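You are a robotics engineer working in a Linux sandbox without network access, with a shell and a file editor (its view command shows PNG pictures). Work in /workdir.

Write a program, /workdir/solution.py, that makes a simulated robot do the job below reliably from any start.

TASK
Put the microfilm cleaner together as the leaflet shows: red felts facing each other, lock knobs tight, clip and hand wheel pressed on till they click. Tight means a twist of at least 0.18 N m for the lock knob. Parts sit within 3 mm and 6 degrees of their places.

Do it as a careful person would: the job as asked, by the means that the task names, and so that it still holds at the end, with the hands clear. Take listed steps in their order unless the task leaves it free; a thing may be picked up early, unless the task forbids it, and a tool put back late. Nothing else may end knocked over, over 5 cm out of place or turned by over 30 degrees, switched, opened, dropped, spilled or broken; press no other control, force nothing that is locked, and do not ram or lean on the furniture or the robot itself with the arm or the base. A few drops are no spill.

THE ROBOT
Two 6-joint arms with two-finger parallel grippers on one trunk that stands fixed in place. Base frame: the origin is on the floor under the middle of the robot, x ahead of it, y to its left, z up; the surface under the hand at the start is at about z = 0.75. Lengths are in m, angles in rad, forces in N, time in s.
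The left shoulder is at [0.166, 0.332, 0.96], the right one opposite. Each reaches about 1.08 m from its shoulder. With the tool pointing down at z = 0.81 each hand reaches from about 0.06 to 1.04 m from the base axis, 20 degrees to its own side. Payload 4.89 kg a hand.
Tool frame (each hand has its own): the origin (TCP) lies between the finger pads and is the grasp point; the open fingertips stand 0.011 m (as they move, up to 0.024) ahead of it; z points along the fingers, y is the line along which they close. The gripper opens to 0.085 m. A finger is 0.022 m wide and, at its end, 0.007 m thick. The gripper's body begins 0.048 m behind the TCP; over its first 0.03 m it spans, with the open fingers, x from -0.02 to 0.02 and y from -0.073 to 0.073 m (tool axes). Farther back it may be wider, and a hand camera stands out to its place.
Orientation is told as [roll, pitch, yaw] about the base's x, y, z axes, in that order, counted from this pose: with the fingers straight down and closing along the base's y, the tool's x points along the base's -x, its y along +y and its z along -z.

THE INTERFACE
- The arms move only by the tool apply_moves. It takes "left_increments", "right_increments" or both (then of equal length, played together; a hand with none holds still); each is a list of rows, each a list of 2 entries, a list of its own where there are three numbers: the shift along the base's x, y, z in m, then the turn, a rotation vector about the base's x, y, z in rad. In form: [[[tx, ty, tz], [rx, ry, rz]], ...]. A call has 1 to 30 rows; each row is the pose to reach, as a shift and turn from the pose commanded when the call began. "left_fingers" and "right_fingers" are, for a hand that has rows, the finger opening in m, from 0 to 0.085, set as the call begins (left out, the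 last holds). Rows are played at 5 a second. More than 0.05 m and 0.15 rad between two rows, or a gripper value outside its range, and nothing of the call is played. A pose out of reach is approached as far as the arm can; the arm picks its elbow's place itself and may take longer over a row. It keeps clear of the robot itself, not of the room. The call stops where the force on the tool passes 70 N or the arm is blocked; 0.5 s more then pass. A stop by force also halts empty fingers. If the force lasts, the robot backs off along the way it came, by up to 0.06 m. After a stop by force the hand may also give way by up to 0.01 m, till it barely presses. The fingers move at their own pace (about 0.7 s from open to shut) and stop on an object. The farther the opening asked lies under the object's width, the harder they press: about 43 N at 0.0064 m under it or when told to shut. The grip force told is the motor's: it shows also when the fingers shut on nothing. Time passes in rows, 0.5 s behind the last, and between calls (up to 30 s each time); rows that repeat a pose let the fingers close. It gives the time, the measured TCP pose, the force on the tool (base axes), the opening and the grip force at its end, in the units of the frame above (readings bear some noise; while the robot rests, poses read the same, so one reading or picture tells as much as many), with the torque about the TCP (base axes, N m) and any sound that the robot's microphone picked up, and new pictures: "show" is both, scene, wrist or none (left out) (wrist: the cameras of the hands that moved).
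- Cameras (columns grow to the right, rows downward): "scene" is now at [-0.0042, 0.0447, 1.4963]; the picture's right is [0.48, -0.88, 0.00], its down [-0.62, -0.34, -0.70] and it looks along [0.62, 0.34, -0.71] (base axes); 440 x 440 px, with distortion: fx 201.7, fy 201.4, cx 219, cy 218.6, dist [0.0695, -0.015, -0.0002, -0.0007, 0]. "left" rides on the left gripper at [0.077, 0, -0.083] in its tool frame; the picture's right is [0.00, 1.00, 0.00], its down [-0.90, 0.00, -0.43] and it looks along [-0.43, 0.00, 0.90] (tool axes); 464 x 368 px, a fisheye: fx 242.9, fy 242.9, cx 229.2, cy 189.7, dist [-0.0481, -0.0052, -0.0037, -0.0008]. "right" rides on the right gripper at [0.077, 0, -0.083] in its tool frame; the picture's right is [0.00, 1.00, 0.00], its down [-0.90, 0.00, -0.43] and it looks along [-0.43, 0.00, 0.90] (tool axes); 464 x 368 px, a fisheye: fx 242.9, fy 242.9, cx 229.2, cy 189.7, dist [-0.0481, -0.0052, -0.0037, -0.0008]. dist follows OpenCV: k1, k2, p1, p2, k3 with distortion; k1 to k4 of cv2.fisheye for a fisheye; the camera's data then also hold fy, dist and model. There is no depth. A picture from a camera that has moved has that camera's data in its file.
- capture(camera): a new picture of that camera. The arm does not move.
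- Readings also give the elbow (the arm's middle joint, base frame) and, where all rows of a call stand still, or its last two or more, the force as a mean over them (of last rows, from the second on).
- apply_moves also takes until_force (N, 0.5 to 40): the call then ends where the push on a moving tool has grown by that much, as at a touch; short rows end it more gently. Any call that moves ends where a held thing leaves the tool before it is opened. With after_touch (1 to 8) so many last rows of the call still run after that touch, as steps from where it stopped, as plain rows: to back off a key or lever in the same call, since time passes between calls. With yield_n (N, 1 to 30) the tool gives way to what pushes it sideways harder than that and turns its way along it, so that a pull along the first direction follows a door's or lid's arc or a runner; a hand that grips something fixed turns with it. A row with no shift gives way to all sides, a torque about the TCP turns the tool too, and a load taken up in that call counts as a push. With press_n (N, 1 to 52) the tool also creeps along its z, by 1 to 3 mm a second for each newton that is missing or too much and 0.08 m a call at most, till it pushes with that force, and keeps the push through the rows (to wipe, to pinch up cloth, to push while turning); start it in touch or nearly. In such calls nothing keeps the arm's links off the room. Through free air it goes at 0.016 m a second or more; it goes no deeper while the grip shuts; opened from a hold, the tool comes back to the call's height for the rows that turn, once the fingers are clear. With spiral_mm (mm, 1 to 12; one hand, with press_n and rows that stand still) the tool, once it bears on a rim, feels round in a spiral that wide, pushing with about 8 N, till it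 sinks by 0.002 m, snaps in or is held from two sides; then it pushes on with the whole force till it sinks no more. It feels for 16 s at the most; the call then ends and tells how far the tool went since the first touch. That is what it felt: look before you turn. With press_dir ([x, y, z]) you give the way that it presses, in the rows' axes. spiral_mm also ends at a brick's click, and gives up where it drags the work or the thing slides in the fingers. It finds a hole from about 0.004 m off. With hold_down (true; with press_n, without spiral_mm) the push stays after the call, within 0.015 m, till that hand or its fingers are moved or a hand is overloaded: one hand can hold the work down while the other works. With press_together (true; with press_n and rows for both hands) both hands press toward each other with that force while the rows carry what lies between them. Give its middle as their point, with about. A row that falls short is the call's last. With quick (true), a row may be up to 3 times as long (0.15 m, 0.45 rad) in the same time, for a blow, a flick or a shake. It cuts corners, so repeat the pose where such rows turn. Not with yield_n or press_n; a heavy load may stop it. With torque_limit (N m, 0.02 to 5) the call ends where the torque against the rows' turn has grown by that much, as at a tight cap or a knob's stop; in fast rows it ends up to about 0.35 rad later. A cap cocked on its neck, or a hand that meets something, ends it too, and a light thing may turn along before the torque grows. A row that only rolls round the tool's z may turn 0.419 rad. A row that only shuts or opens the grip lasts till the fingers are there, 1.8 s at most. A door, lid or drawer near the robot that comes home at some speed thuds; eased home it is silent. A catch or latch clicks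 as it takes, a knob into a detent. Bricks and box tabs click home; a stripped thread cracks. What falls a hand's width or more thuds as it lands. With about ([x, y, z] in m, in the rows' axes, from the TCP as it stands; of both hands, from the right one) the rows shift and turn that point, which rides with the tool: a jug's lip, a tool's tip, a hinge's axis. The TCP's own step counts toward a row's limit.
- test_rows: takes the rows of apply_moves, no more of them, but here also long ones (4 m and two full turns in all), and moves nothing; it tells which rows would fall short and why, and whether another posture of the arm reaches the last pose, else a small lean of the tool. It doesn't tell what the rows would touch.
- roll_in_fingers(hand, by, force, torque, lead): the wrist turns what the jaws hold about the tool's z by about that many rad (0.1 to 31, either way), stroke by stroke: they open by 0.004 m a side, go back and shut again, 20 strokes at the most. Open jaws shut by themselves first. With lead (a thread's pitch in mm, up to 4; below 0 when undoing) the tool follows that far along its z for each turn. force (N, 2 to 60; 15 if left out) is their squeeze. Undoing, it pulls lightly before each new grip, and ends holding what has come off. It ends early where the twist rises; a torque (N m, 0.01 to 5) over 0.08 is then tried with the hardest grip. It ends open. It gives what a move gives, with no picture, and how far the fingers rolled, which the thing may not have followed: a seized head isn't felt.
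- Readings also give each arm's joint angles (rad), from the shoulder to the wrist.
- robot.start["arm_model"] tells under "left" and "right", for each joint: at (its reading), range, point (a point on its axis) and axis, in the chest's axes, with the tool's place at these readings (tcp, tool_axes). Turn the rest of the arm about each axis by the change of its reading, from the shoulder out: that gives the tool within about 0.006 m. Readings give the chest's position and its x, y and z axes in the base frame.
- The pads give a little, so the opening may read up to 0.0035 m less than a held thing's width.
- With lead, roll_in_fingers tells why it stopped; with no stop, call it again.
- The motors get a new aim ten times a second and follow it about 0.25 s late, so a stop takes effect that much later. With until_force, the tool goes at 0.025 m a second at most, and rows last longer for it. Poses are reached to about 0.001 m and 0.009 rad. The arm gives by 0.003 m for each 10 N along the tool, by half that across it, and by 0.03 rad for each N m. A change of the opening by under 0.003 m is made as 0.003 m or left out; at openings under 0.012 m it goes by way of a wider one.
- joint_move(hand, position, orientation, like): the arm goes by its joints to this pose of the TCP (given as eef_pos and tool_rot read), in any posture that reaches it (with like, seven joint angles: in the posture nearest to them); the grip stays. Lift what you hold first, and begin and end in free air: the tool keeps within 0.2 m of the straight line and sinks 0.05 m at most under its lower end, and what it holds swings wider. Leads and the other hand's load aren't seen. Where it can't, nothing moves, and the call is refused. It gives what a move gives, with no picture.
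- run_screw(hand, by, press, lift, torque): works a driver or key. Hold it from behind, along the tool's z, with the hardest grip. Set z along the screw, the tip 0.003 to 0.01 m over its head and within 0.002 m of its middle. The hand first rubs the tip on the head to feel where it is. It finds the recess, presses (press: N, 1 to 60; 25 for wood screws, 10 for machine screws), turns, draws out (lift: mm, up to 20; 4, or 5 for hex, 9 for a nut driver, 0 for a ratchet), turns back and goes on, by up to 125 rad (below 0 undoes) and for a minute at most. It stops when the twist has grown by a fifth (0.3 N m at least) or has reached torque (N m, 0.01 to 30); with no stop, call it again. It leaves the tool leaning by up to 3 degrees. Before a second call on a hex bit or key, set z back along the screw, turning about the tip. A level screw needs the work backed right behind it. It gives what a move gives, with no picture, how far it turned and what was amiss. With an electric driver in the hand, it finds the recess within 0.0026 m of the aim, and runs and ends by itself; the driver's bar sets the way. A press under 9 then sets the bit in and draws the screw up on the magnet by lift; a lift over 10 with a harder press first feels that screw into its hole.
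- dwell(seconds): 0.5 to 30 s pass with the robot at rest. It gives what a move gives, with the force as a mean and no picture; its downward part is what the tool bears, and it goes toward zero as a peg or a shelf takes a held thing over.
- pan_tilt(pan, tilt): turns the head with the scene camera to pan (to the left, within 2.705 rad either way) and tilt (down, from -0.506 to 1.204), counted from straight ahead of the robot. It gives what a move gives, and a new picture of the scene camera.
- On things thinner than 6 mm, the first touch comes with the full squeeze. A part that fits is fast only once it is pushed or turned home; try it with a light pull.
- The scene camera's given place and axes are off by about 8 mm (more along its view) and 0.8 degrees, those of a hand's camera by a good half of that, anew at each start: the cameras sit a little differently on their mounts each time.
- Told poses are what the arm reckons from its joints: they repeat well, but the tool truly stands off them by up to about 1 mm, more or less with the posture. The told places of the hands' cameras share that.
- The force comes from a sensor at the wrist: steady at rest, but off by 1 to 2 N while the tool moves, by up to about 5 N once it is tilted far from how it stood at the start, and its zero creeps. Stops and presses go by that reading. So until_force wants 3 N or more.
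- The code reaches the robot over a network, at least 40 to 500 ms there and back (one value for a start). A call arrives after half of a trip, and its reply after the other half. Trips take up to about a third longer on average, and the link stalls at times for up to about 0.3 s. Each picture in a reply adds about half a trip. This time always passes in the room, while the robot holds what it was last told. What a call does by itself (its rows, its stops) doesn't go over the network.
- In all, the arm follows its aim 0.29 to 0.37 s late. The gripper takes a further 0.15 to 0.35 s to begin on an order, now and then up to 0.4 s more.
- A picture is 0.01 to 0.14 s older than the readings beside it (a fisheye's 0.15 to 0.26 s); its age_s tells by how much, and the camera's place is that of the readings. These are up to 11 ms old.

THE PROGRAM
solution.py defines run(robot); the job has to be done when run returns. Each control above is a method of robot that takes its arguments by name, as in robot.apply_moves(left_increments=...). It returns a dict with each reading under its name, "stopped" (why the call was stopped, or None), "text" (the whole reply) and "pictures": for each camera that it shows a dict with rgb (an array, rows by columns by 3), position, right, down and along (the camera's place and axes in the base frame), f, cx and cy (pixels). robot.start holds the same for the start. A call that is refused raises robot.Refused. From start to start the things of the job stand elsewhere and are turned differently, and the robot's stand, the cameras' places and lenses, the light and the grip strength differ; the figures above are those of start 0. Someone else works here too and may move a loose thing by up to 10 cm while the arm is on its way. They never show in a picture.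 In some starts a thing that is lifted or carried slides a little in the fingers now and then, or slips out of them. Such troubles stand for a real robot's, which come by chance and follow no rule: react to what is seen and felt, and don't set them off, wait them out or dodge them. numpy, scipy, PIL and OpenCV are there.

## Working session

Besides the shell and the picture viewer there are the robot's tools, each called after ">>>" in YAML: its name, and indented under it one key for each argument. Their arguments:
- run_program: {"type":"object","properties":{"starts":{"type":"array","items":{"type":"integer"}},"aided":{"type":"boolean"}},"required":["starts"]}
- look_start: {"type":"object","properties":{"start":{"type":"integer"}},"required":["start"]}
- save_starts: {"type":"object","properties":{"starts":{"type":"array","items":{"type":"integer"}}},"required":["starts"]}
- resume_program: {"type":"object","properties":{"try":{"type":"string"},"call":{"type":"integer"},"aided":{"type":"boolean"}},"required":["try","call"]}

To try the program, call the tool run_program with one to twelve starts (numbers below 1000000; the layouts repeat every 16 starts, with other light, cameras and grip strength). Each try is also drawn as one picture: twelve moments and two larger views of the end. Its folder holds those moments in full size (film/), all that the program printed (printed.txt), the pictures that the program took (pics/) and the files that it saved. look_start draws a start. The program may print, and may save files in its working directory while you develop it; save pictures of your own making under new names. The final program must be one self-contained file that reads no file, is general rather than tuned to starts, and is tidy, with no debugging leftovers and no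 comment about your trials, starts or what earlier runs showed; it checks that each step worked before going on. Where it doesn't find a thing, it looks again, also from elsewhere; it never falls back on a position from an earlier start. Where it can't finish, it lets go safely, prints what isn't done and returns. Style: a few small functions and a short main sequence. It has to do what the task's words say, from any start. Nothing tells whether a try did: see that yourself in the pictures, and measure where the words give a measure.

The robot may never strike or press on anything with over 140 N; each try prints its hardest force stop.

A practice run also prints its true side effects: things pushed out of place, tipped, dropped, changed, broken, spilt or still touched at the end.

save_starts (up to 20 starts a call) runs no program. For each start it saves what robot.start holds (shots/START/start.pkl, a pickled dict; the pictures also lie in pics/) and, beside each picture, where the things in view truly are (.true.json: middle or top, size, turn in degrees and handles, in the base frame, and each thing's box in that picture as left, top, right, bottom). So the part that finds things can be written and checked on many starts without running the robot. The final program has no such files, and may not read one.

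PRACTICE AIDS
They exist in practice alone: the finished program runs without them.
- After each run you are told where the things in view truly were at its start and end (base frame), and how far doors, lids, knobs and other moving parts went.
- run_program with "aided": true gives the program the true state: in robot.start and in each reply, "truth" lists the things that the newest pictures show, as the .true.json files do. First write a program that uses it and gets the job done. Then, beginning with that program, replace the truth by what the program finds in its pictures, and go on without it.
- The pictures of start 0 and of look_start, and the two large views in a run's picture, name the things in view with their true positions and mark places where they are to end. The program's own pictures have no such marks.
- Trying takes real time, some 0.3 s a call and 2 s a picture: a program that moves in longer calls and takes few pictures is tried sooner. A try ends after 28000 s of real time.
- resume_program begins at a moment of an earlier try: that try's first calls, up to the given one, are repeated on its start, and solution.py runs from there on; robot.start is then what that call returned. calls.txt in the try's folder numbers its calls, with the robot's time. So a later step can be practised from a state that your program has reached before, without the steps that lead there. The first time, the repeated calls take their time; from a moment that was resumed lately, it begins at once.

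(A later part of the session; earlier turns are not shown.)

View /workdir/runs/002_start1/pics/000_scene.png

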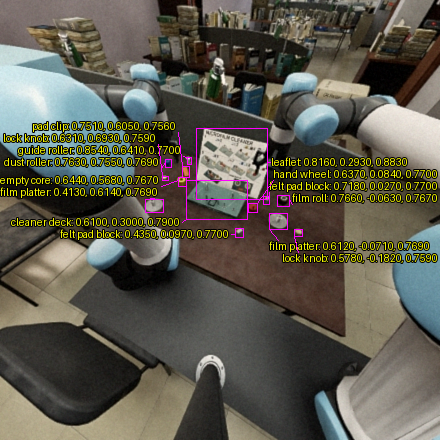

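```bash
cd /workdir; cat > lay.py <<'E'
import json,pickle,numpy as np
for s in range(16):
    T={}
    for c in ('scene','left','right'):
        for t in json.load(open(f'shots/{s}/pics/000_{c}.true.json'))['things']:
            T[(t['name'],tuple(t['centre']))]=t
    d=pickle.load(open(f'shots/{s}/start.pkl','rb'))
    print('---',s,d['left_eef_pos'],d['right_eef_pos'],d['chest position'],d['head pan, tilt'])
    for k,t in sorted(T.items()):
        print('   ',t['name'],t['centre'],t['size'],t['yaw'],t['tilt'],t['foot_top_z'],{k:v for k,v in t.items() if k not in('name','centre','size','yaw','tilt','foot_top_z','box')})
E
python3 lay.py; python3 -c "
import numpy,scipy,cv2,PIL;print(numpy.__version__,scipy.__version__,cv2.__version__,PIL.__version__)
import importlib
for m in ['matplotlib','sklearn','torch','numba','skimage','mujoco']:
    print(m, importlib.util.find_spec(m) is not None)
"
```

```text
--- 0 [0.393, 0.613, 1.0458] [0.4728, 0.0356, 1.1071] [0.0, -0.0001, 0.96] [0.499, 0.791]
    cleaner deck [0.66, 0.45, 0.79] [0.32, 0.18, 0.08] -90.0 0 [0.75, 0.83] {}
    dust roller [0.574, 0.742, 0.769] [0.034, 0.034, 0.039] -138.0 0 [0.75, 0.789] {}
    empty core [0.66, 0.8, 0.767] [0.05, 0.05, 0.035] -84.0 0 [0.75, 0.785] {}
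    felt pad block [0.573, 0.226, 0.77] [0.03, 0.02, 0.041] 165.0 0 [0.75, 0.791] {}
    felt pad block [0.661, 0.041, 0.77] [0.03, 0.02, 0.041] 31.0 0 [0.75, 0.791] {}
    film platter [0.75, 0.143, 0.769] [0.1, 0.1, 0.039] -54.0 0 [0.75, 0.789] {}
    film platter [0.908, 0.858, 0.769] [0.1, 0.1, 0.039] 105.0 0 [0.75, 0.789] {}
    film roll [0.491, 0.044, 0.767] [0.057, 0.057, 0.035] 169.0 0 [0.75, 0.785] {}
    guide roller [0.633, 0.858, 0.77] [0.024, 0.024, 0.041] -70.0 0 [0.75, 0.791] {}
    hand wheel [0.926, 0.13, 0.77] [0.05, 0.05, 0.04] -60.0 0 [0.75, 0.79] {}
    lock knob [0.432, 0.191, 0.759] [0.032, 0.032, 0.018] -23.0 0 [0.75, 0.768] {}
    lock knob [0.919, 0.723, 0.759] [0.032, 0.032, 0.018] -88.0 0 [0.75, 0.768] {}
    pad clip [0.749, 0.745, 0.756] [0.096, 0.028, 0.012] -78.0 0 [0.75, 0.762] {}
--- 1 [0.4966, 0.4964, 1.0419] [0.5582, 0.0521, 1.0623] [-0.0001, 0.0, 0.9601] [0.421, 0.946]
    cleaner deck [0.61, 0.3, 0.79] [0.32, 0.18, 0.08] -90.0 0 [0.75, 0.83] {}
    dust roller [0.763, 0.755, 0.769] [0.034, 0.034, 0.039] 7.0 0 [0.75, 0.789] {}
    empty core [0.644, 0.568, 0.767] [0.05, 0.05, 0.035] 101.0 0 [0.75, 0.785] {}
    felt pad block [0.435, 0.097, 0.77] [0.03, 0.02, 0.041] -23.0 0 [0.75, 0.791] {}
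    felt pad block [0.718, 0.027, 0.77] [0.03, 0.02, 0.041] -7.0 0 [0.75, 0.791] {}
    film platter [0.413, 0.614, 0.769] [0.1, 0.1, 0.039] 2.0 0 [0.75, 0.789] {}
    film platter [0.612, -0.071, 0.769] [0.1, 0.1, 0.039] -86.0 0 [0.75, 0.789] {}
    film roll [0.766, -0.063, 0.767] [0.057, 0.057, 0.035] -51.0 0 [0.75, 0.785] {}
    guide roller [0.854, 0.641, 0.77] [0.024, 0.024, 0.041] -143.0 0 [0.75, 0.791] {}
    hand wheel [0.637, 0.084, 0.77] [0.05, 0.05, 0.04] -160.0 0 [0.75, 0.79] {}
    leaflet [0.816, 0.293, 0.883] [0.42, 0.193, 0.265] -89.0 0 [0.75, 1.015] {}
    lock knob [0.578, -0.182, 0.759] [0.032, 0.032, 0.018] -143.0 0 [0.75, 0.768] {}
    lock knob [0.631, 0.693, 0.759] [0.032, 0.032, 0.018] -117.0 0 [0.75, 0.768] {}
    pad clip [0.751, 0.605, 0.756] [0.096, 0.028, 0.012] 41.0 0 [0.75, 0.762] {}
--- 2 [0.3779, 0.5584, 1.0576] [0.5582, 0.0497, 1.066] [-0.0001, 0.0001, 0.96] [0.447, 0.942]
    cleaner deck [0.61, 0.4, 0.79] [0.32, 0.18, 0.08] -90.0 0 [0.75, 0.83] {}
    dust roller [0.893, 0.731, 0.769] [0.034, 0.034, 0.039] 58.0 0 [0.75, 0.789] {}
    empty core [0.478, 0.822, 0.767] [0.05, 0.05, 0.035] -37.0 0 [0.75, 0.785] {}
    felt pad block [0.509, -0.004, 0.77] [0.03, 0.02, 0.041] -22.0 0 [0.75, 0.791] {}
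    felt pad block [0.656, 0.168, 0.77] [0.03, 0.02, 0.041] 173.0 0 [0.75, 0.791] {}
    film platter [0.635, 0.695, 0.769] [0.1, 0.1, 0.039] -97.0 0 [0.75, 0.789] {}
    film platter [0.788, -0.007, 0.769] [0.1, 0.1, 0.039] 1.0 0 [0.75, 0.789] {}
    film roll [0.666, -0.015, 0.767] [0.057, 0.057, 0.035] 18.0 0 [0.75, 0.785] {}
    guide roller [0.661, 0.828, 0.77] [0.024, 0.024, 0.041] -112.0 0 [0.75, 0.791] {}
    hand wheel [0.659, 0.076, 0.77] [0.05, 0.05, 0.04] -157.0 0 [0.75, 0.79] {}
    lock knob [0.465, 0.603, 0.759] [0.032, 0.032, 0.018] 72.0 0 [0.75, 0.768] {}
    lock knob [0.588, 0.179, 0.759] [0.032, 0.032, 0.018] 143.0 0 [0.75, 0.768] {}
    pad clip [0.52, 0.715, 0.756] [0.096, 0.028, 0.012] -46.0 0 [0.75, 0.762] {}
--- 3 [0.46, 0.4722, 1.0831] [0.4686, 0.0727, 1.0414] [0.0, -0.0, 0.9601] [0.496, 0.824]
    cleaner deck [0.61, 0.4, 0.79] [0.32, 0.18, 0.08] -90.0 0 [0.75, 0.83] {}
    dust roller [0.663, 0.86, 0.769] [0.034, 0.034, 0.039] -171.0 0 [0.75, 0.789] {}
    empty core [0.433, 0.54, 0.767] [0.05, 0.05, 0.035] -177.0 0 [0.75, 0.785] {}
    felt pad block [0.685, -0.048, 0.77] [0.03, 0.02, 0.041] -4.0 0 [0.75, 0.791] {}
    felt pad block [0.886, 0.131, 0.77] [0.03, 0.02, 0.041] 104.0 0 [0.75, 0.791] {}
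    film platter [0.677, 0.724, 0.769] [0.1, 0.1, 0.039] -120.0 0 [0.75, 0.789] {}
    film platter [0.683, 0.098, 0.769] [0.1, 0.1, 0.039] -63.0 0 [0.75, 0.789] {}
    film roll [0.447, 0.3, 0.767] [0.057, 0.057, 0.035] 128.0 0 [0.75, 0.785] {}
    guide roller [0.47, 0.786, 0.77] [0.024, 0.024, 0.041] -153.0 0 [0.75, 0.791] {}
    hand wheel [0.571, 0.021, 0.77] [0.05, 0.05, 0.04] -10.0 0 [0.75, 0.79] {}
    leaflet [0.829, 0.4, 0.883] [0.42, 0.193, 0.265] -90.0 0 [0.75, 1.015] {}
    lock knob [0.825, -0.011, 0.759] [0.032, 0.032, 0.018] -142.0 0 [0.75, 0.768] {}
    lock knob [0.875, 0.665, 0.759] [0.032, 0.032, 0.018] -164.0 0 [0.75, 0.768] {}
    pad clip [0.76, 0.906, 0.756] [0.096, 0.028, 0.012] -139.0 0 [0.75, 0.762] {}
--- 4 [0.4543, 0.5729, 1.0038] [0.5563, 0.0693, 1.0424] [-0.0001, 0.0001, 0.9599] [0.389, 0.873]
    cleaner deck [0.66, 0.35, 0.79] [0.32, 0.18, 0.08] -90.0 0 [0.75, 0.83] {}
    dust roller [0.714, 0.625, 0.769] [0.034, 0.034, 0.039] -110.0 0 [0.75, 0.789] {}
    empty core [0.697, 0.777, 0.767] [0.05, 0.05, 0.035] -62.0 0 [0.75, 0.785] {}
    felt pad block [0.603, -0.102, 0.77] [0.03, 0.02, 0.041] 162.0 0 [0.75, 0.791] {}
    felt pad block [0.648, -0.038, 0.77] [0.03, 0.02, 0.041] 105.0 0 [0.75, 0.791] {}
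    film platter [0.442, 0.117, 0.769] [0.1, 0.1, 0.039] -91.0 0 [0.75, 0.789] {}
    film platter [0.592, 0.628, 0.769] [0.1, 0.1, 0.039] -176.0 0 [0.75, 0.789] {}
    film roll [0.699, 0.119, 0.767] [0.057, 0.057, 0.035] -149.0 0 [0.75, 0.785] {}
    guide roller [0.867, 0.615, 0.77] [0.024, 0.024, 0.041] -87.0 0 [0.75, 0.791] {}
    hand wheel [0.842, -0.023, 0.77] [0.05, 0.05, 0.04] 159.0 0 [0.75, 0.79] {}
    lock knob [0.807, -0.157, 0.759] [0.032, 0.032, 0.018] -144.0 0 [0.75, 0.768] {}
    lock knob [0.848, 0.696, 0.759] [0.032, 0.032, 0.018] 75.0 0 [0.75, 0.768] {}
    pad clip [0.515, 0.755, 0.756] [0.096, 0.028, 0.012] -105.0 0 [0.75, 0.762] {}
--- 5 [0.3742, 0.56, 1.099] [0.4744, 0.0085, 1.1069] [-0.0001, -0.0, 0.9601] [0.321, 0.791]
    dust roller [0.615, 0.64, 0.769] [0.034, 0.034, 0.039] 58.0 0 [0.75, 0.789] {}
    empty core [0.918, 0.694, 0.767] [0.05, 0.05, 0.035] -29.0 0 [0.75, 0.785] {}
    felt pad block [0.756, 0.024, 0.77] [0.03, 0.02, 0.041] -17.0 0 [0.75, 0.791] {}
    felt pad block [0.869, 0.035, 0.77] [0.03, 0.02, 0.041] 85.0 0 [0.75, 0.791] {}
    film platter [0.706, 0.149, 0.769] [0.1, 0.1, 0.039] -62.0 0 [0.75, 0.789] {}
    film platter [0.797, 0.687, 0.769] [0.1, 0.1, 0.039] -82.0 0 [0.75, 0.789] {}
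    film roll [0.604, -0.009, 0.767] [0.057, 0.057, 0.035] -56.0 0 [0.75, 0.785] {}
    guide roller [0.882, 0.78, 0.77] [0.024, 0.024, 0.041] 110.0 0 [0.75, 0.791] {}
    hand wheel [0.831, -0.033, 0.77] [0.05, 0.05, 0.04] 111.0 0 [0.75, 0.79] {}
    lock knob [0.467, 0.21, 0.759] [0.032, 0.032, 0.018] -160.0 0 [0.75, 0.768] {}
    lock knob [0.777, 0.877, 0.759] [0.032, 0.032, 0.018] -149.0 0 [0.75, 0.768] {}
    pad clip [0.68, 0.789, 0.756] [0.096, 0.028, 0.012] -21.0 0 [0.75, 0.762] {}
--- 6 [0.5046, 0.5193, 1.05] [0.5594, -0.0271, 1.0576] [0.0, -0.0001, 0.9601] [0.419, 0.867]
    cleaner deck [0.61, 0.3, 0.79] [0.32, 0.18, 0.08] -90.0 0 [0.75, 0.83] {}
    dust roller [0.703, 0.784, 0.769] [0.034, 0.034, 0.039] 67.0 0 [0.75, 0.789] {}
    empty core [0.864, 0.593, 0.767] [0.05, 0.05, 0.035] -129.0 0 [0.75, 0.785] {}
    felt pad block [0.442, -0.103, 0.77] [0.03, 0.02, 0.041] -178.0 0 [0.75, 0.791] {}
    felt pad block [0.807, -0.035, 0.77] [0.03, 0.02, 0.041] -6.0 0 [0.75, 0.791] {}
    film platter [0.486, 0.727, 0.769] [0.1, 0.1, 0.039] 115.0 0 [0.75, 0.789] {}
    film platter [0.692, -0.017, 0.769] [0.1, 0.1, 0.039] -95.0 0 [0.75, 0.789] {}
    film roll [0.473, 0.071, 0.767] [0.057, 0.057, 0.035] 150.0 0 [0.75, 0.785] {}
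    guide roller [0.691, 0.536, 0.77] [0.024, 0.024, 0.041] 158.0 0 [0.75, 0.791] {}
    hand wheel [0.535, -0.019, 0.77] [0.05, 0.05, 0.04] 114.0 0 [0.75, 0.79] {}
    leaflet [0.829, 0.3, 0.883] [0.42, 0.193, 0.265] -90.0 0 [0.75, 1.015] {}
    lock knob [0.63, 0.549, 0.759] [0.032, 0.032, 0.018] 37.0 0 [0.75, 0.768] {}
    lock knob [0.78, -0.157, 0.759] [0.032, 0.032, 0.018] -106.0 0 [0.75, 0.768] {}
    pad clip [0.699, 0.633, 0.756] [0.096, 0.028, 0.012] -136.0 0 [0.75, 0.762] {}
--- 7 [0.5396, 0.4979, 1.0826] [0.5607, -0.0015, 1.0501] [0.0001, 0.0001, 0.9599] [0.302, 0.813]
    cleaner deck [0.61, 0.3, 0.79] [0.32, 0.18, 0.08] -90.0 0 [0.75, 0.83] {}
    dust roller [0.673, 0.63, 0.769] [0.034, 0.034, 0.039] -43.0 0 [0.75, 0.789] {}
    empty core [0.865, 0.555, 0.767] [0.05, 0.05, 0.035] 2.0 0 [0.75, 0.785] {}
    felt pad block [0.512, -0.06, 0.77] [0.03, 0.02, 0.041] -63.0 0 [0.75, 0.791] {}
    felt pad block [0.682, -0.194, 0.77] [0.03, 0.02, 0.041] 112.0 0 [0.75, 0.791] {}
    film platter [0.62, 0.011, 0.769] [0.1, 0.1, 0.039] 60.0 0 [0.75, 0.789] {}
    film platter [0.855, 0.694, 0.769] [0.1, 0.1, 0.039] -21.0 0 [0.75, 0.789] {}
    film roll [0.421, -0.074, 0.767] [0.057, 0.057, 0.035] 25.0 0 [0.75, 0.785] {}
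    guide roller [0.72, 0.722, 0.77] [0.024, 0.024, 0.041] 38.0 0 [0.75, 0.791] {}
    hand wheel [0.769, -0.043, 0.77] [0.05, 0.05, 0.04] -129.0 0 [0.75, 0.79] {}
    leaflet [0.819, 0.282, 0.883] [0.42, 0.193, 0.265] -90.0 0 [0.75, 1.015] {}
    lock knob [0.458, 0.551, 0.759] [0.032, 0.032, 0.018] 134.0 0 [0.75, 0.768] {}
    lock knob [0.847, -0.087, 0.759] [0.032, 0.032, 0.018] 161.0 0 [0.75, 0.768] {}
    pad clip [0.377, 0.497, 0.756] [0.096, 0.028, 0.012] 78.0 0 [0.75, 0.762] {}
--- 8 [0.4166, 0.4948, 1.0427] [0.4655, 0.0912, 1.025] [-0.0, -0.0, 0.9598] [0.382, 0.798]
    cleaner deck [0.66, 0.35, 0.79] [0.32, 0.18, 0.08] -90.0 0 [0.75, 0.83] {}
    dust roller [0.555, 0.761, 0.769] [0.034, 0.034, 0.039] 6.0 0 [0.75, 0.789] {}
    empty core [0.899, 0.793, 0.767] [0.05, 0.05, 0.035] -111.0 0 [0.75, 0.785] {}
    felt pad block [0.509, 0.229, 0.77] [0.03, 0.02, 0.041] -79.0 0 [0.75, 0.791] {}
    felt pad block [0.658, 0.091, 0.77] [0.03, 0.02, 0.041] 127.0 0 [0.75, 0.791] {}
    film platter [0.691, 0.583, 0.769] [0.1, 0.1, 0.039] -85.0 0 [0.75, 0.789] {}
    film platter [0.748, 0.034, 0.769] [0.1, 0.1, 0.039] -80.0 0 [0.75, 0.789] {}
    film roll [0.509, 0.032, 0.767] [0.057, 0.057, 0.035] -1.0 0 [0.75, 0.785] {}
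    guide roller [0.922, 0.607, 0.77] [0.024, 0.024, 0.041] -100.0 0 [0.75, 0.791] {}
    hand wheel [0.852, -0.099, 0.77] [0.05, 0.05, 0.04] 127.0 0 [0.75, 0.79] {}
    lock knob [0.686, 0.791, 0.759] [0.032, 0.032, 0.018] 94.0 0 [0.75, 0.768] {}
    lock knob [0.857, 0.074, 0.759] [0.032, 0.032, 0.018] 152.0 0 [0.75, 0.768] {}
    pad clip [0.766, 0.73, 0.756] [0.096, 0.028, 0.012] -175.0 0 [0.75, 0.762] {}
--- 9 [0.487, 0.5124, 1.048] [0.5559, 0.073, 1.0461] [-0.0, 0.0, 0.96] [0.466, 0.852]
    cleaner deck [0.61, 0.4, 0.79] [0.32, 0.18, 0.08] -90.0 0 [0.75, 0.83] {}
    dust roller [0.647, 0.794, 0.769] [0.034, 0.034, 0.039] 161.0 0 [0.75, 0.789] {}
    empty core [0.451, 0.85, 0.767] [0.05, 0.05, 0.035] 83.0 0 [0.75, 0.785] {}
    felt pad block [0.625, 0.072, 0.77] [0.03, 0.02, 0.041] 152.0 0 [0.75, 0.791] {}
    felt pad block [0.73, 0.055, 0.77] [0.03, 0.02, 0.041] 82.0 0 [0.75, 0.791] {}
    film platter [0.502, 0.652, 0.769] [0.1, 0.1, 0.039] -119.0 0 [0.75, 0.789] {}
    film platter [0.784, -0.058, 0.769] [0.1, 0.1, 0.039] -155.0 0 [0.75, 0.789] {}
    film roll [0.487, 0.151, 0.767] [0.057, 0.057, 0.035] -82.0 0 [0.75, 0.785] {}
    guide roller [0.695, 0.649, 0.77] [0.024, 0.024, 0.041] -53.0 0 [0.75, 0.791] {}
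    hand wheel [0.492, 0.069, 0.77] [0.05, 0.05, 0.04] -98.0 0 [0.75, 0.79] {}
    leaflet [0.822, 0.379, 0.883] [0.42, 0.193, 0.265] -92.0 0 [0.75, 1.015] {}
    lock knob [0.526, 0.778, 0.759] [0.032, 0.032, 0.018] -15.0 0 [0.75, 0.768] {}
    lock knob [0.677, 0.17, 0.759] [0.032, 0.032, 0.018] 95.0 0 [0.75, 0.768] {}
    pad clip [0.749, 0.857, 0.756] [0.096, 0.028, 0.012] -87.0 0 [0.75, 0.762] {}
--- 10 [0.3806, 0.5228, 1.0784] [0.4727, 0.0433, 1.0082] [0.0002, -0.0002, 0.96] [0.435, 0.838]
    cleaner deck [0.61, 0.4, 0.79] [0.32, 0.18, 0.08] -90.0 0 [0.75, 0.83] {}
    dust roller [0.428, 0.656, 0.769] [0.034, 0.034, 0.039] 175.0 0 [0.75, 0.789] {}
    empty core [0.544, 0.795, 0.767] [0.05, 0.05, 0.035] 69.0 0 [0.75, 0.785] {}
    felt pad block [0.621, -0.016, 0.77] [0.03, 0.02, 0.041] 104.0 0 [0.75, 0.791] {}
    felt pad block [0.76, 0.105, 0.77] [0.03, 0.02, 0.041] -148.0 0 [0.75, 0.791] {}
    film platter [0.665, 0.075, 0.769] [0.1, 0.1, 0.039] -102.0 0 [0.75, 0.789] {}
    film platter [0.699, 0.678, 0.769] [0.1, 0.1, 0.039] -90.0 0 [0.75, 0.789] {}
    film roll [0.544, -0.069, 0.767] [0.057, 0.057, 0.035] 133.0 0 [0.75, 0.785] {}
    guide roller [0.661, 0.801, 0.77] [0.024, 0.024, 0.041] 178.0 0 [0.75, 0.791] {}
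    hand wheel [0.42, 0.261, 0.77] [0.05, 0.05, 0.04] 45.0 0 [0.75, 0.79] {}
    lock knob [0.792, 0.745, 0.759] [0.032, 0.032, 0.018] 52.0 0 [0.75, 0.768] {}
    lock knob [0.83, 0.064, 0.759] [0.032, 0.032, 0.018] -73.0 0 [0.75, 0.768] {}
    pad clip [0.575, 0.921, 0.756] [0.096, 0.028, 0.012] 13.0 0 [0.75, 0.762] {}
--- 11 [0.5009, 0.5209, 1.0948] [0.5595, 0.0196, 1.0807] [-0.0001, -0.0003, 0.96] [0.433, 0.841]
    cleaner deck [0.61, 0.4, 0.79] [0.32, 0.18, 0.08] -90.0 0 [0.75, 0.83] {}
    dust roller [0.601, 0.876, 0.769] [0.034, 0.034, 0.039] -102.0 0 [0.75, 0.789] {}
    empty core [0.462, 0.681, 0.767] [0.05, 0.05, 0.035] -106.0 0 [0.75, 0.785] {}
    felt pad block [0.497, 0.198, 0.77] [0.03, 0.02, 0.041] -130.0 0 [0.75, 0.791] {}
    felt pad block [0.826, 0.048, 0.77] [0.03, 0.02, 0.041] -43.0 0 [0.75, 0.791] {}
    film platter [0.629, 0.085, 0.769] [0.1, 0.1, 0.039] -74.0 0 [0.75, 0.789] {}
    film platter [0.695, 0.672, 0.769] [0.1, 0.1, 0.039] -110.0 0 [0.75, 0.789] {}
    film roll [0.486, 0.044, 0.767] [0.057, 0.057, 0.035] -14.0 0 [0.75, 0.785] {}
    guide roller [0.564, 0.629, 0.77] [0.024, 0.024, 0.041] 10.0 0 [0.75, 0.791] {}
    hand wheel [0.753, 0.059, 0.77] [0.05, 0.05, 0.04] 109.0 0 [0.75, 0.79] {}
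    leaflet [0.829, 0.4, 0.883] [0.42, 0.193, 0.265] -90.0 0 [0.75, 1.015] {}
    lock knob [0.747, -0.016, 0.759] [0.032, 0.032, 0.018] -65.0 0 [0.75, 0.768] {}
    lock knob [0.871, 0.719, 0.759] [0.032, 0.032, 0.018] -157.0 0 [0.75, 0.768] {}
    pad clip [0.678, 0.846, 0.756] [0.096, 0.028, 0.012] 94.0 0 [0.75, 0.762] {}
--- 12 [0.4345, 0.5265, 1.0803] [0.5601, 0.0386, 1.0191] [-0.0001, -0.0, 0.9599] [0.412, 0.845]
    cleaner deck [0.61, 0.4, 0.79] [0.32, 0.18, 0.08] -90.0 0 [0.75, 0.83] {}
    dust roller [0.449, 0.577, 0.769] [0.034, 0.034, 0.039] -150.0 0 [0.75, 0.789] {}
    empty core [0.533, 0.743, 0.767] [0.05, 0.05, 0.035] 12.0 0 [0.75, 0.785] {}
    felt pad block [0.632, 0.095, 0.77] [0.03, 0.02, 0.041] 12.0 0 [0.75, 0.791] {}
    felt pad block [0.637, -0.017, 0.77] [0.03, 0.02, 0.041] -66.0 0 [0.75, 0.791] {}
    film platter [0.495, 0.129, 0.769] [0.1, 0.1, 0.039] 108.0 0 [0.75, 0.789] {}
    film platter [0.688, 0.688, 0.769] [0.1, 0.1, 0.039] -3.0 0 [0.75, 0.789] {}
    film roll [0.757, 0.016, 0.767] [0.057, 0.057, 0.035] 131.0 0 [0.75, 0.785] {}
    guide roller [0.888, 0.706, 0.77] [0.024, 0.024, 0.041] -28.0 0 [0.75, 0.791] {}
    hand wheel [0.789, 0.107, 0.77] [0.05, 0.05, 0.04] 94.0 0 [0.75, 0.79] {}
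    lock knob [0.57, 0.857, 0.759] [0.032, 0.032, 0.018] -20.0 0 [0.75, 0.768] {}
    lock knob [0.704, -0.077, 0.759] [0.032, 0.032, 0.018] -158.0 0 [0.75, 0.768] {}
    pad clip [0.765, 0.887, 0.756] [0.096, 0.028, 0.012] 130.0 0 [0.75, 0.762] {}
--- 13 [0.4533, 0.5668, 1.0362] [0.5582, 0.0542, 1.0426] [0.0, -0.0001, 0.9599] [0.374, 0.906]
    cleaner deck [0.66, 0.35, 0.79] [0.32, 0.18, 0.08] -90.0 0 [0.75, 0.83] {}
    dust roller [0.742, 0.727, 0.769] [0.034, 0.034, 0.039] -42.0 0 [0.75, 0.789] {}
    empty core [0.838, 0.629, 0.767] [0.05, 0.05, 0.035] -73.0 0 [0.75, 0.785] {}
    felt pad block [0.51, 0.133, 0.77] [0.03, 0.02, 0.041] -163.0 0 [0.75, 0.791] {}
    felt pad block [0.856, 0.045, 0.77] [0.03, 0.02, 0.041] -73.0 0 [0.75, 0.791] {}
    film platter [0.724, 0.09, 0.769] [0.1, 0.1, 0.039] -78.0 0 [0.75, 0.789] {}
    film platter [0.724, 0.624, 0.769] [0.1, 0.1, 0.039] -102.0 0 [0.75, 0.789] {}
    film roll [0.489, 0.044, 0.767] [0.057, 0.057, 0.035] -26.0 0 [0.75, 0.785] {}
    guide roller [0.621, 0.736, 0.77] [0.024, 0.024, 0.041] 39.0 0 [0.75, 0.791] {}
    hand wheel [0.821, -0.084, 0.77] [0.05, 0.05, 0.04] 70.0 0 [0.75, 0.79] {}
    lock knob [0.564, -0.028, 0.759] [0.032, 0.032, 0.018] -23.0 0 [0.75, 0.768] {}
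    lock knob [0.782, 0.808, 0.759] [0.032, 0.032, 0.018] 8.0 0 [0.75, 0.768] {}
    pad clip [0.529, 0.655, 0.756] [0.096, 0.028, 0.012] 157.0 0 [0.75, 0.762] {}
--- 14 [0.4006, 0.5487, 1.0619] [0.5548, 0.0813, 1.0336] [0.0001, 0.0001, 0.9601] [0.38, 0.763]
    cleaner deck [0.66, 0.35, 0.79] [0.32, 0.18, 0.08] -90.0 0 [0.75, 0.83] {}
    dust roller [0.764, 0.637, 0.769] [0.034, 0.034, 0.039] 136.0 0 [0.75, 0.789] {}
    empty core [0.525, 0.76, 0.767] [0.05, 0.05, 0.035] -21.0 0 [0.75, 0.785] {}
    felt pad block [0.621, 0.144, 0.77] [0.03, 0.02, 0.041] -116.0 0 [0.75, 0.791] {}
    felt pad block [0.825, -0.037, 0.77] [0.03, 0.02, 0.041] -77.0 0 [0.75, 0.791] {}
    film platter [0.783, 0.056, 0.769] [0.1, 0.1, 0.039] -78.0 0 [0.75, 0.789] {}
    film platter [0.854, 0.747, 0.769] [0.1, 0.1, 0.039] -163.0 0 [0.75, 0.789] {}
    film roll [0.78, -0.148, 0.767] [0.057, 0.057, 0.035] 39.0 0 [0.75, 0.785] {}
    guide roller [0.501, 0.669, 0.77] [0.024, 0.024, 0.041] -121.0 0 [0.75, 0.791] {}
    hand wheel [0.685, -0.105, 0.77] [0.05, 0.05, 0.04] -117.0 0 [0.75, 0.79] {}
    lock knob [0.567, 0.069, 0.759] [0.032, 0.032, 0.018] 125.0 0 [0.75, 0.768] {}
    lock knob [0.616, 0.611, 0.759] [0.032, 0.032, 0.018] -74.0 0 [0.75, 0.768] {}
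    pad clip [0.624, 0.841, 0.756] [0.096, 0.028, 0.012] -94.0 0 [0.75, 0.762] {}
--- 15 [0.311, 0.7828, 1.0409] [0.3829, 0.063, 1.0913] [0.0001, -0.0001, 0.96] [0.398, 0.84]
    dust roller [0.451, 0.687, 0.769] [0.034, 0.034, 0.039] 179.0 0 [0.75, 0.789] {}
    empty core [0.552, 0.749, 0.767] [0.05, 0.05, 0.035] -111.0 0 [0.75, 0.785] {}
    felt pad block [0.589, 0.04, 0.77] [0.03, 0.02, 0.041] 130.0 0 [0.75, 0.791] {}
    felt pad block [0.659, 0.078, 0.77] [0.03, 0.02, 0.041] 54.0 0 [0.75, 0.791] {}
    film platter [0.717, 0.697, 0.769] [0.1, 0.1, 0.039] -108.0 0 [0.75, 0.789] {}
    film platter [0.824, 0.028, 0.769] [0.1, 0.1, 0.039] -25.0 0 [0.75, 0.789] {}
    film roll [0.635, -0.093, 0.767] [0.057, 0.057, 0.035] -139.0 0 [0.75, 0.785] {}
    guide roller [0.698, 0.802, 0.77] [0.024, 0.024, 0.041] -115.0 0 [0.75, 0.791] {}
    hand wheel [0.395, 0.253, 0.77] [0.05, 0.05, 0.04] 19.0 0 [0.75, 0.79] {}
    lock knob [0.434, 0.511, 0.759] [0.032, 0.032, 0.018] -125.0 0 [0.75, 0.768] {}
    lock knob [0.474, 0.159, 0.759] [0.032, 0.032, 0.018] -133.0 0 [0.75, 0.768] {}
    pad clip [0.8, 0.902, 0.756] [0.096, 0.028, 0.012] -172.0 0 [0.75, 0.762] {}
2.3.5 1.16.1 4.12.0 12.3.0
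matplotlib False
sklearn False
torch False
numba False
skimage False
mujoco True
```

```bash
cd /workdir; python3 -c "
from PIL import Image
ims=[Image.open(f'shots/{s}/pics/000_scene.png') for s in range(16)]
W=Image.new('RGB',(440*4,440*4))
for i,m in enumerate(ims): W.paste(m,(440*(i%4),440*(i//4)))
W.save('/tmp/scenes.png')
ims=[Image.open(f'shots/{s}/pics/000_right.png') for s in range(16)]
W=Image.new('RGB',(464*4,368*4))
for i,m in enumerate(ims): W.paste(m,(464*(i%4),368*(i//4)))
W.save('/tmp/rights.png')
ims=[Image.open(f'shots/{s}/pics/000_left.png') for s in range(16)]
W=Image.new('RGB',(464*4,368*4))
for i,m in enumerate(ims): W.paste(m,(464*(i%4),368*(i//4)))
W.save('/tmp/lefts.png')
"
```

```text
(no output)
```

View /tmp/scenes.png

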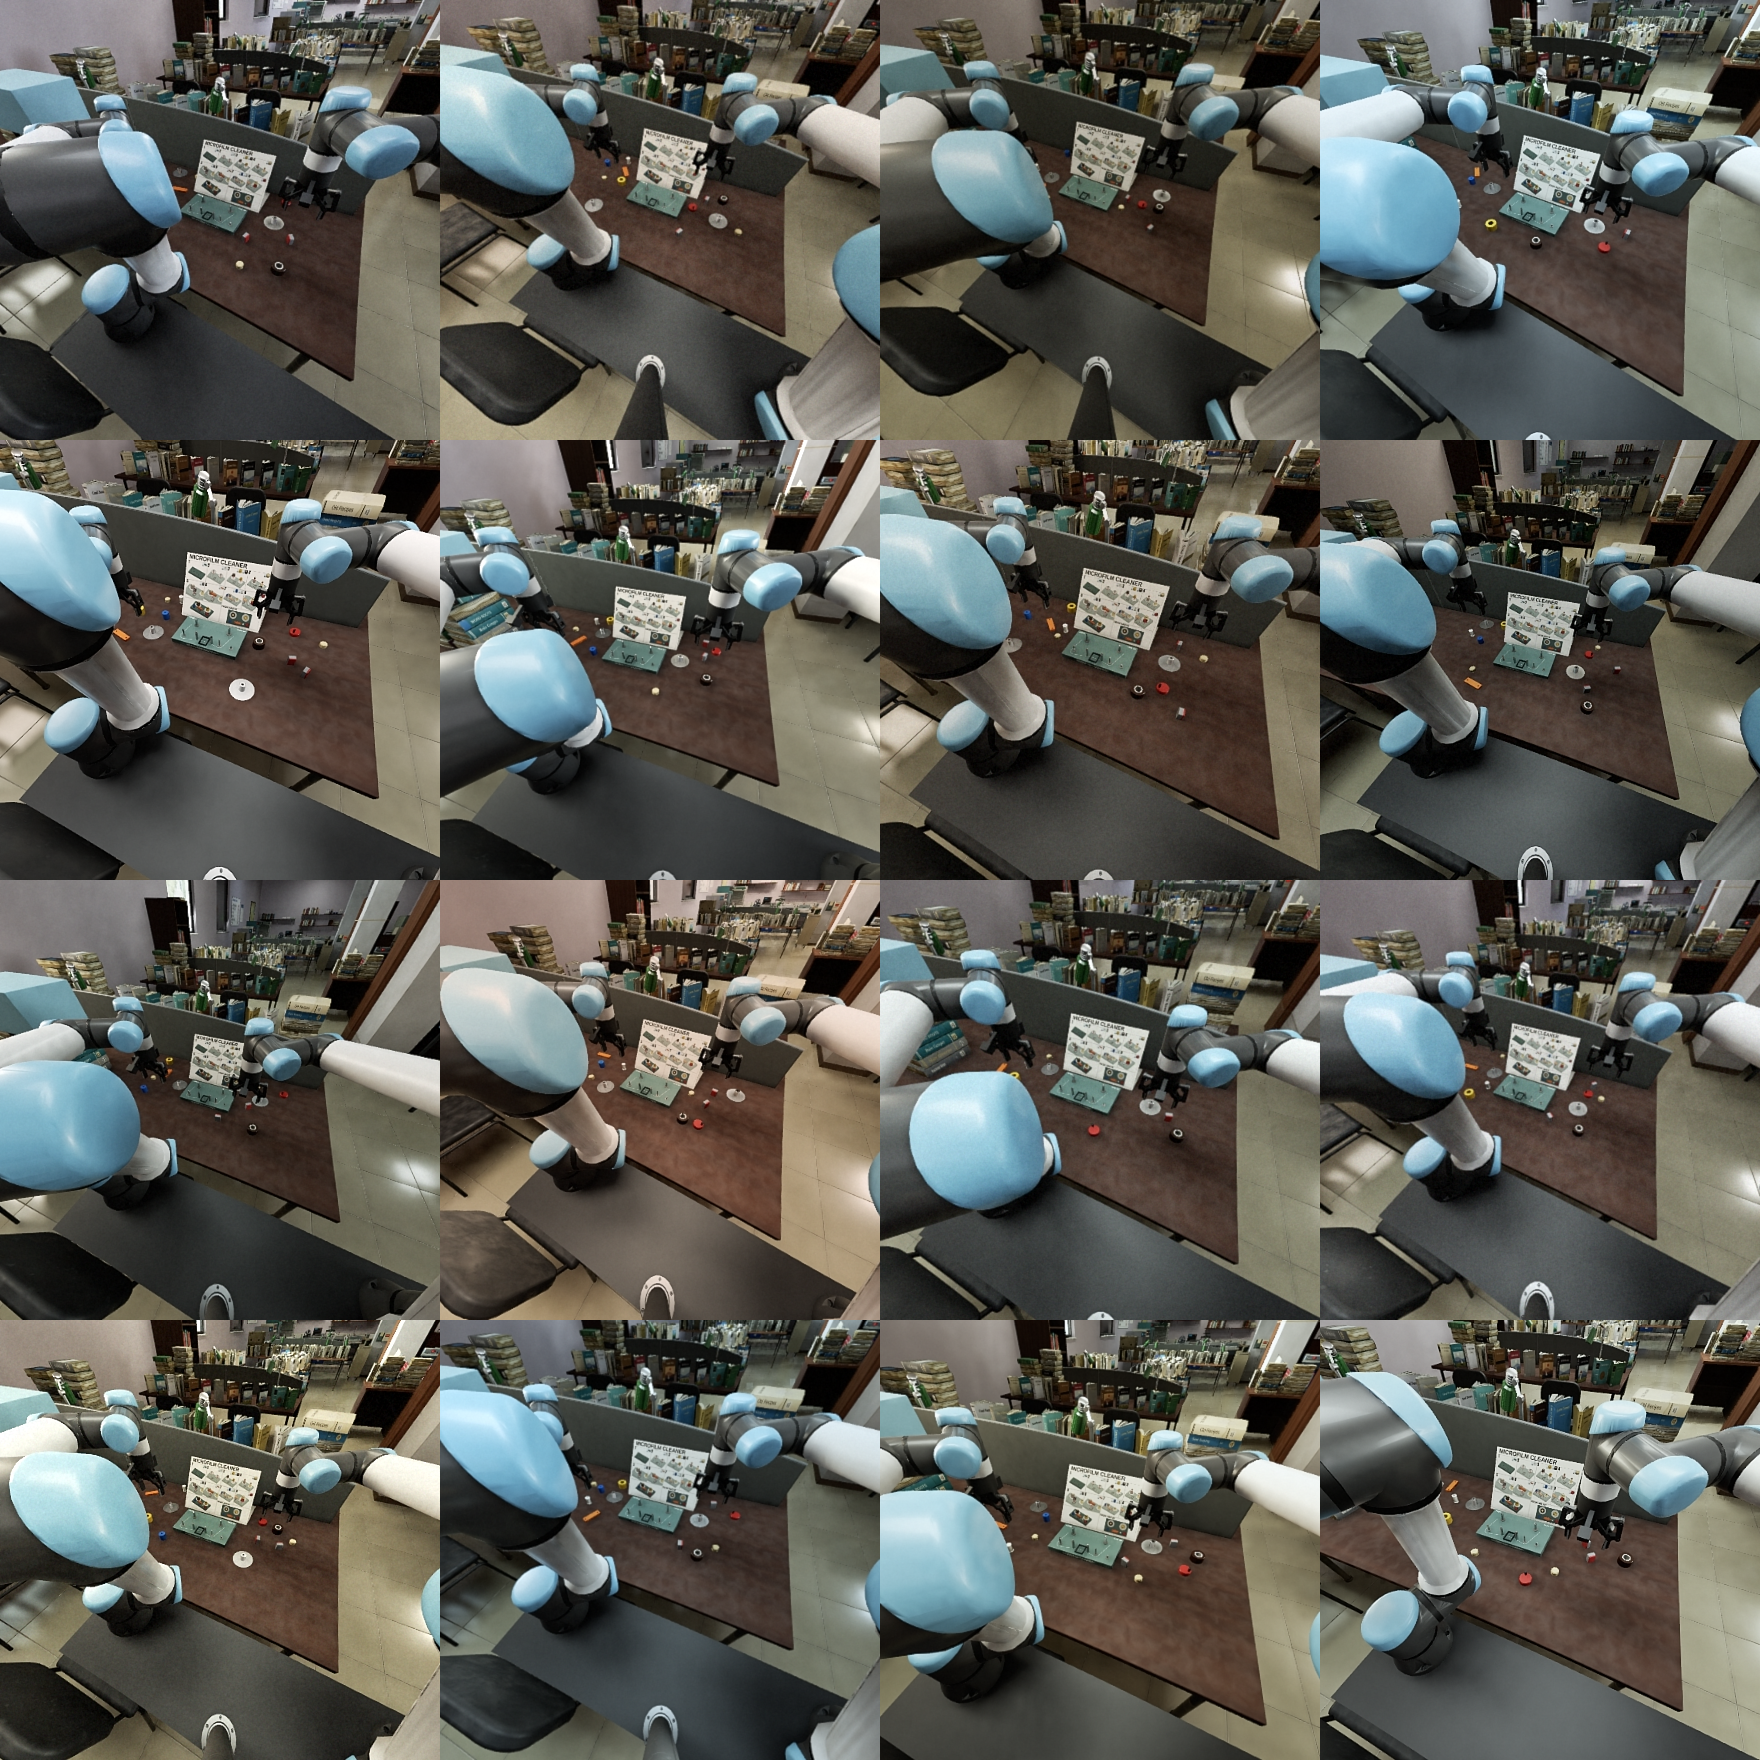

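View /tmp/rights.png

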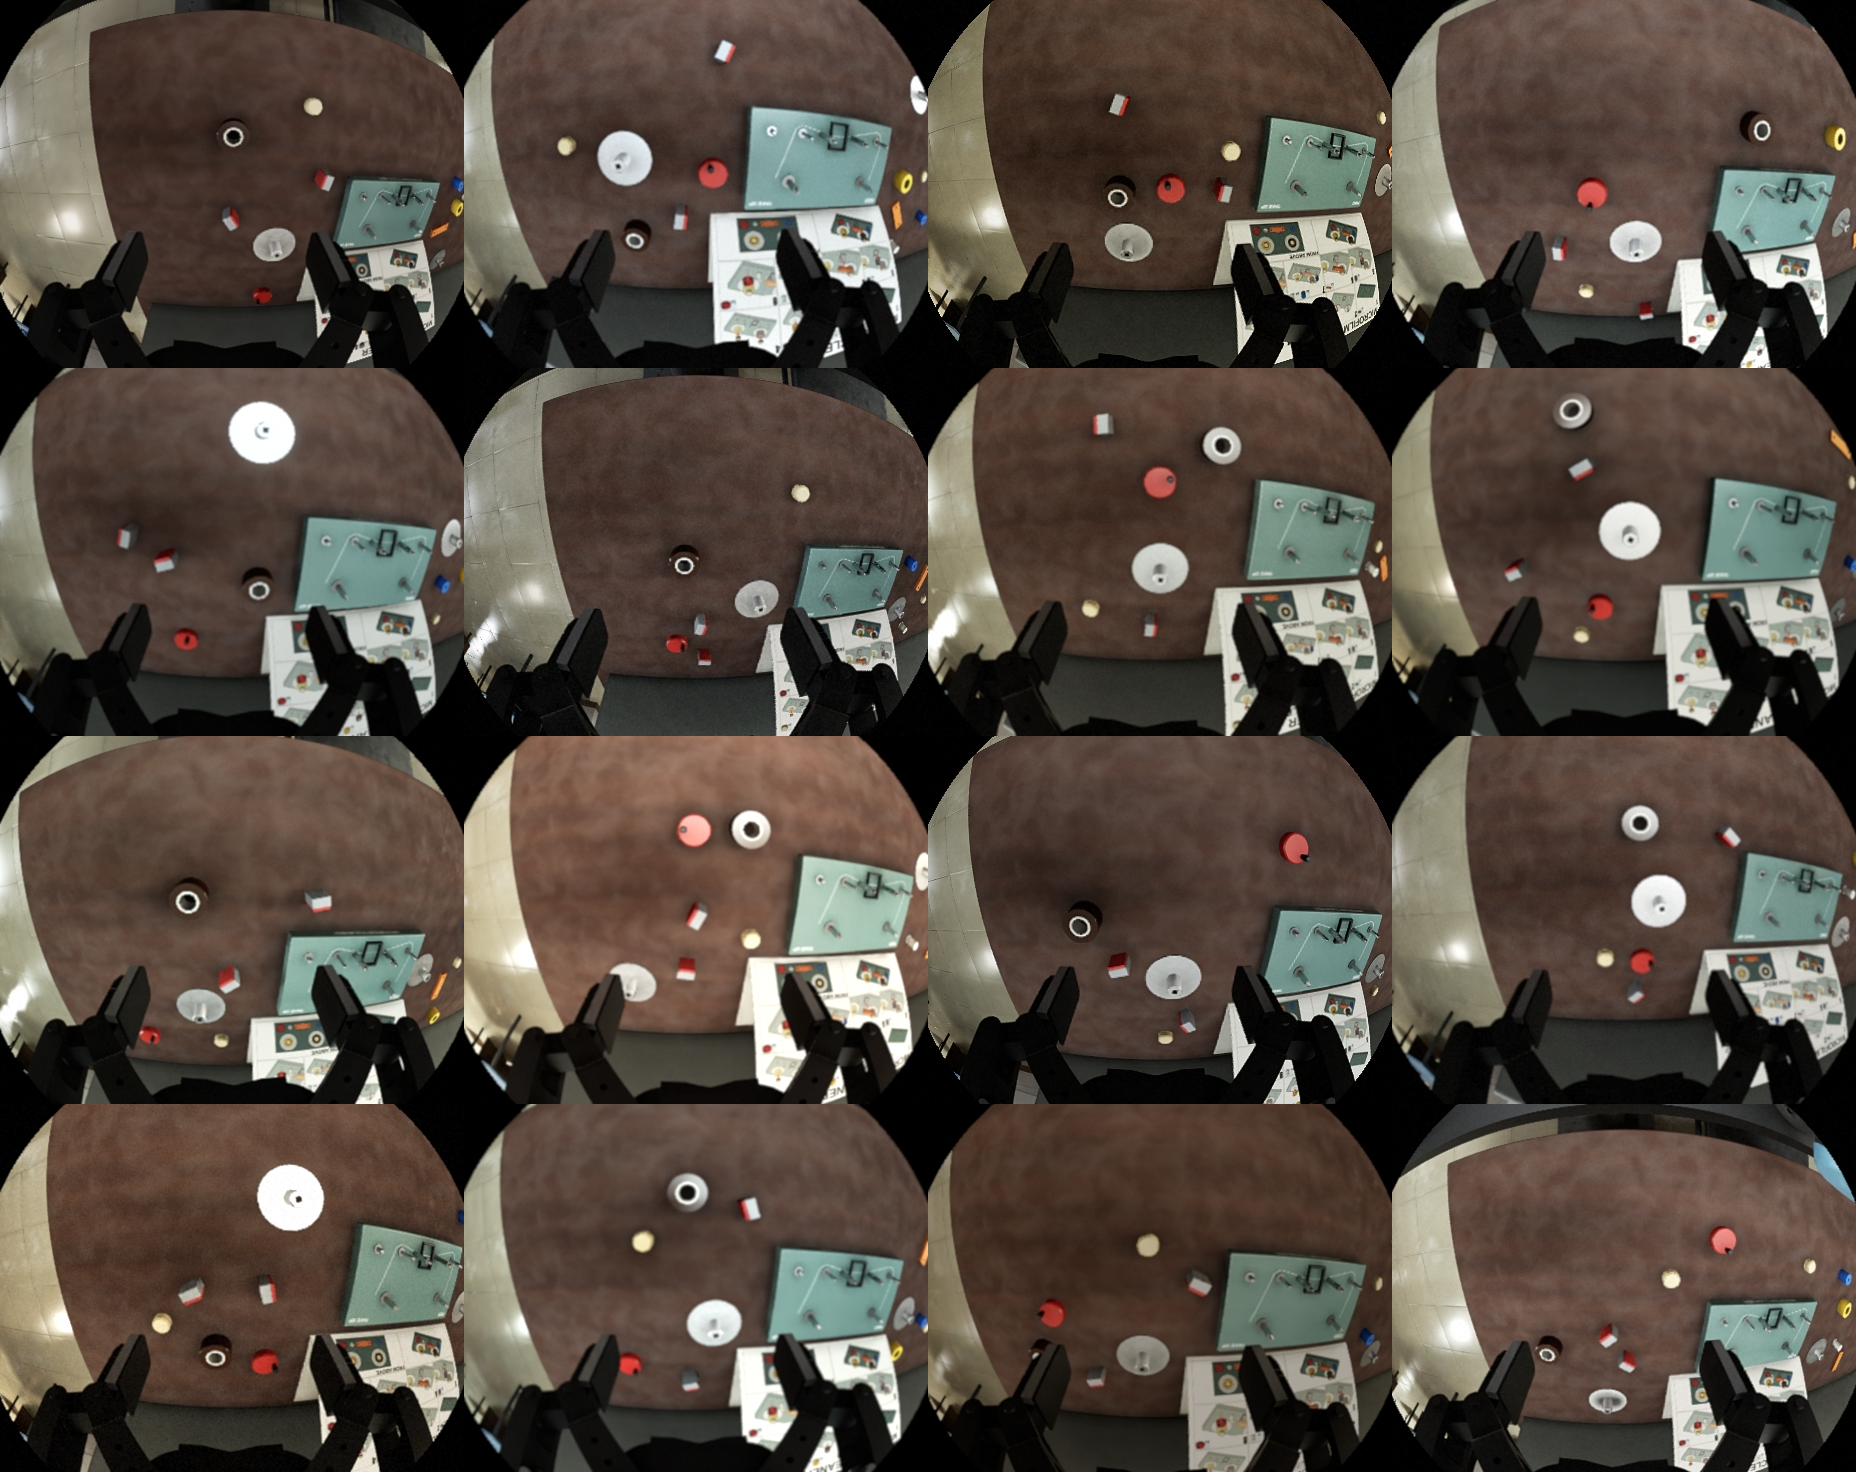

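```bash
mkdir -p /workdir/dev; cd /workdir; cat > dev/base.py <<'E'
import numpy as np, pickle
from scipy.spatial.transform import Rotation as Rot
R0 = np.diag([-1., 1., -1.])
class H:
    def __init__(s, robot, side):
        s.r=robot; s.side=side; s.last=robot.start
        s.p=np.array(robot.start[side+'_eef_pos']); s.R=Rot.from_euler('xyz',robot.start[side+'_tool_rot'])
    def sync(s):
        s.p=np.array(s.last[s.side+'_eef_pos']); s.R=Rot.from_euler('xyz',s.last[s.side+'_tool_rot'])
    def go(s,p=None,rpy=None,fingers=None,step=0.04,astep=0.14,hold=0,**kw):
        p=s.p if p is None else np.array(p,float)
        R=s.R if rpy is None else Rot.from_euler('xyz',rpy)
        d=p-s.p; w=(R*s.R.inv()).as_rotvec()
        n=max(1,int(np.ceil(max(np.linalg.norm(d)/step,np.linalg.norm(w)/astep))))
        if n+hold>30:
            Rm=Rot.from_rotvec(w/2)*s.R
            s.go(s.p+d/2,Rm.as_euler('xyz'),fingers,step,astep)
            return s.go(p,R.as_euler('xyz'),fingers,step,astep,hold,**kw)
        rows=[[list(d*k/n),list(w*k/n)] for k in range(1,n+1)]
        rows+=[rows[-1]]*hold
        a={s.side+'_increments':rows}
        if fingers is not None: a[s.side+'_fingers']=fingers
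        o=s.r.apply_moves(**a,**kw); s.last=o
        s.p=p; s.R=R
        if o['stopped']: print('STOPPED',o['stopped']); s.sync()
        return o
SHOTS=[]
def snap(robot,cam,tag=''):
    o=robot.capture(camera=cam)
    SHOTS.append((tag,cam,o)); return o
def dump():
    pickle.dump(SHOTS,open('shots.pkl','wb'))
E
cat > dev/e1.py <<'E'
def run(robot):
    L=H(robot,'left'); R=H(robot,'right')
    T={}
    for t in robot.start['truth']: print(t)
    print(robot.start.keys())
    R.go([0.45,-0.25,1.05])
    dx,dy=0.61,0.4
    o=L.go([0.55,dy,1.05],hold=2); print(o['text']); print(o.keys())
    o=snap(robot,'left','deck'); print(o['text'],o.keys())
    L.go([0.60,dy,0.95],hold=2); snap(robot,'left','deck')
    for y in (dy-0.09,dy,dy+0.09):
        for x in (0.56,0.62,0.67):
            L.go([x,y,0.88],hold=2); snap(robot,'left','deck')
    L.go([0.60,dy,1.0])
    for z,x in ((1.05,0.74),(0.97,0.71),(0.90,0.68)):
        for y in (dy-0.14,dy,dy+0.14):
            o=L.go([x,y,z],[0,-0.7,0],hold=2); snap(robot,'left','leaf'); print(o['left_eef_pos'],o['left_tool_rot'])
    L.go([0.62,dy,1.0],[0,-0.7,0],hold=2); snap(robot,'left','leaf')
    L.go([0.55,dy,1.05],[0,0,0],hold=2)
    dump()
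E
cat dev/base.py dev/e1.py > solution.py
```

```text
(no output)
```

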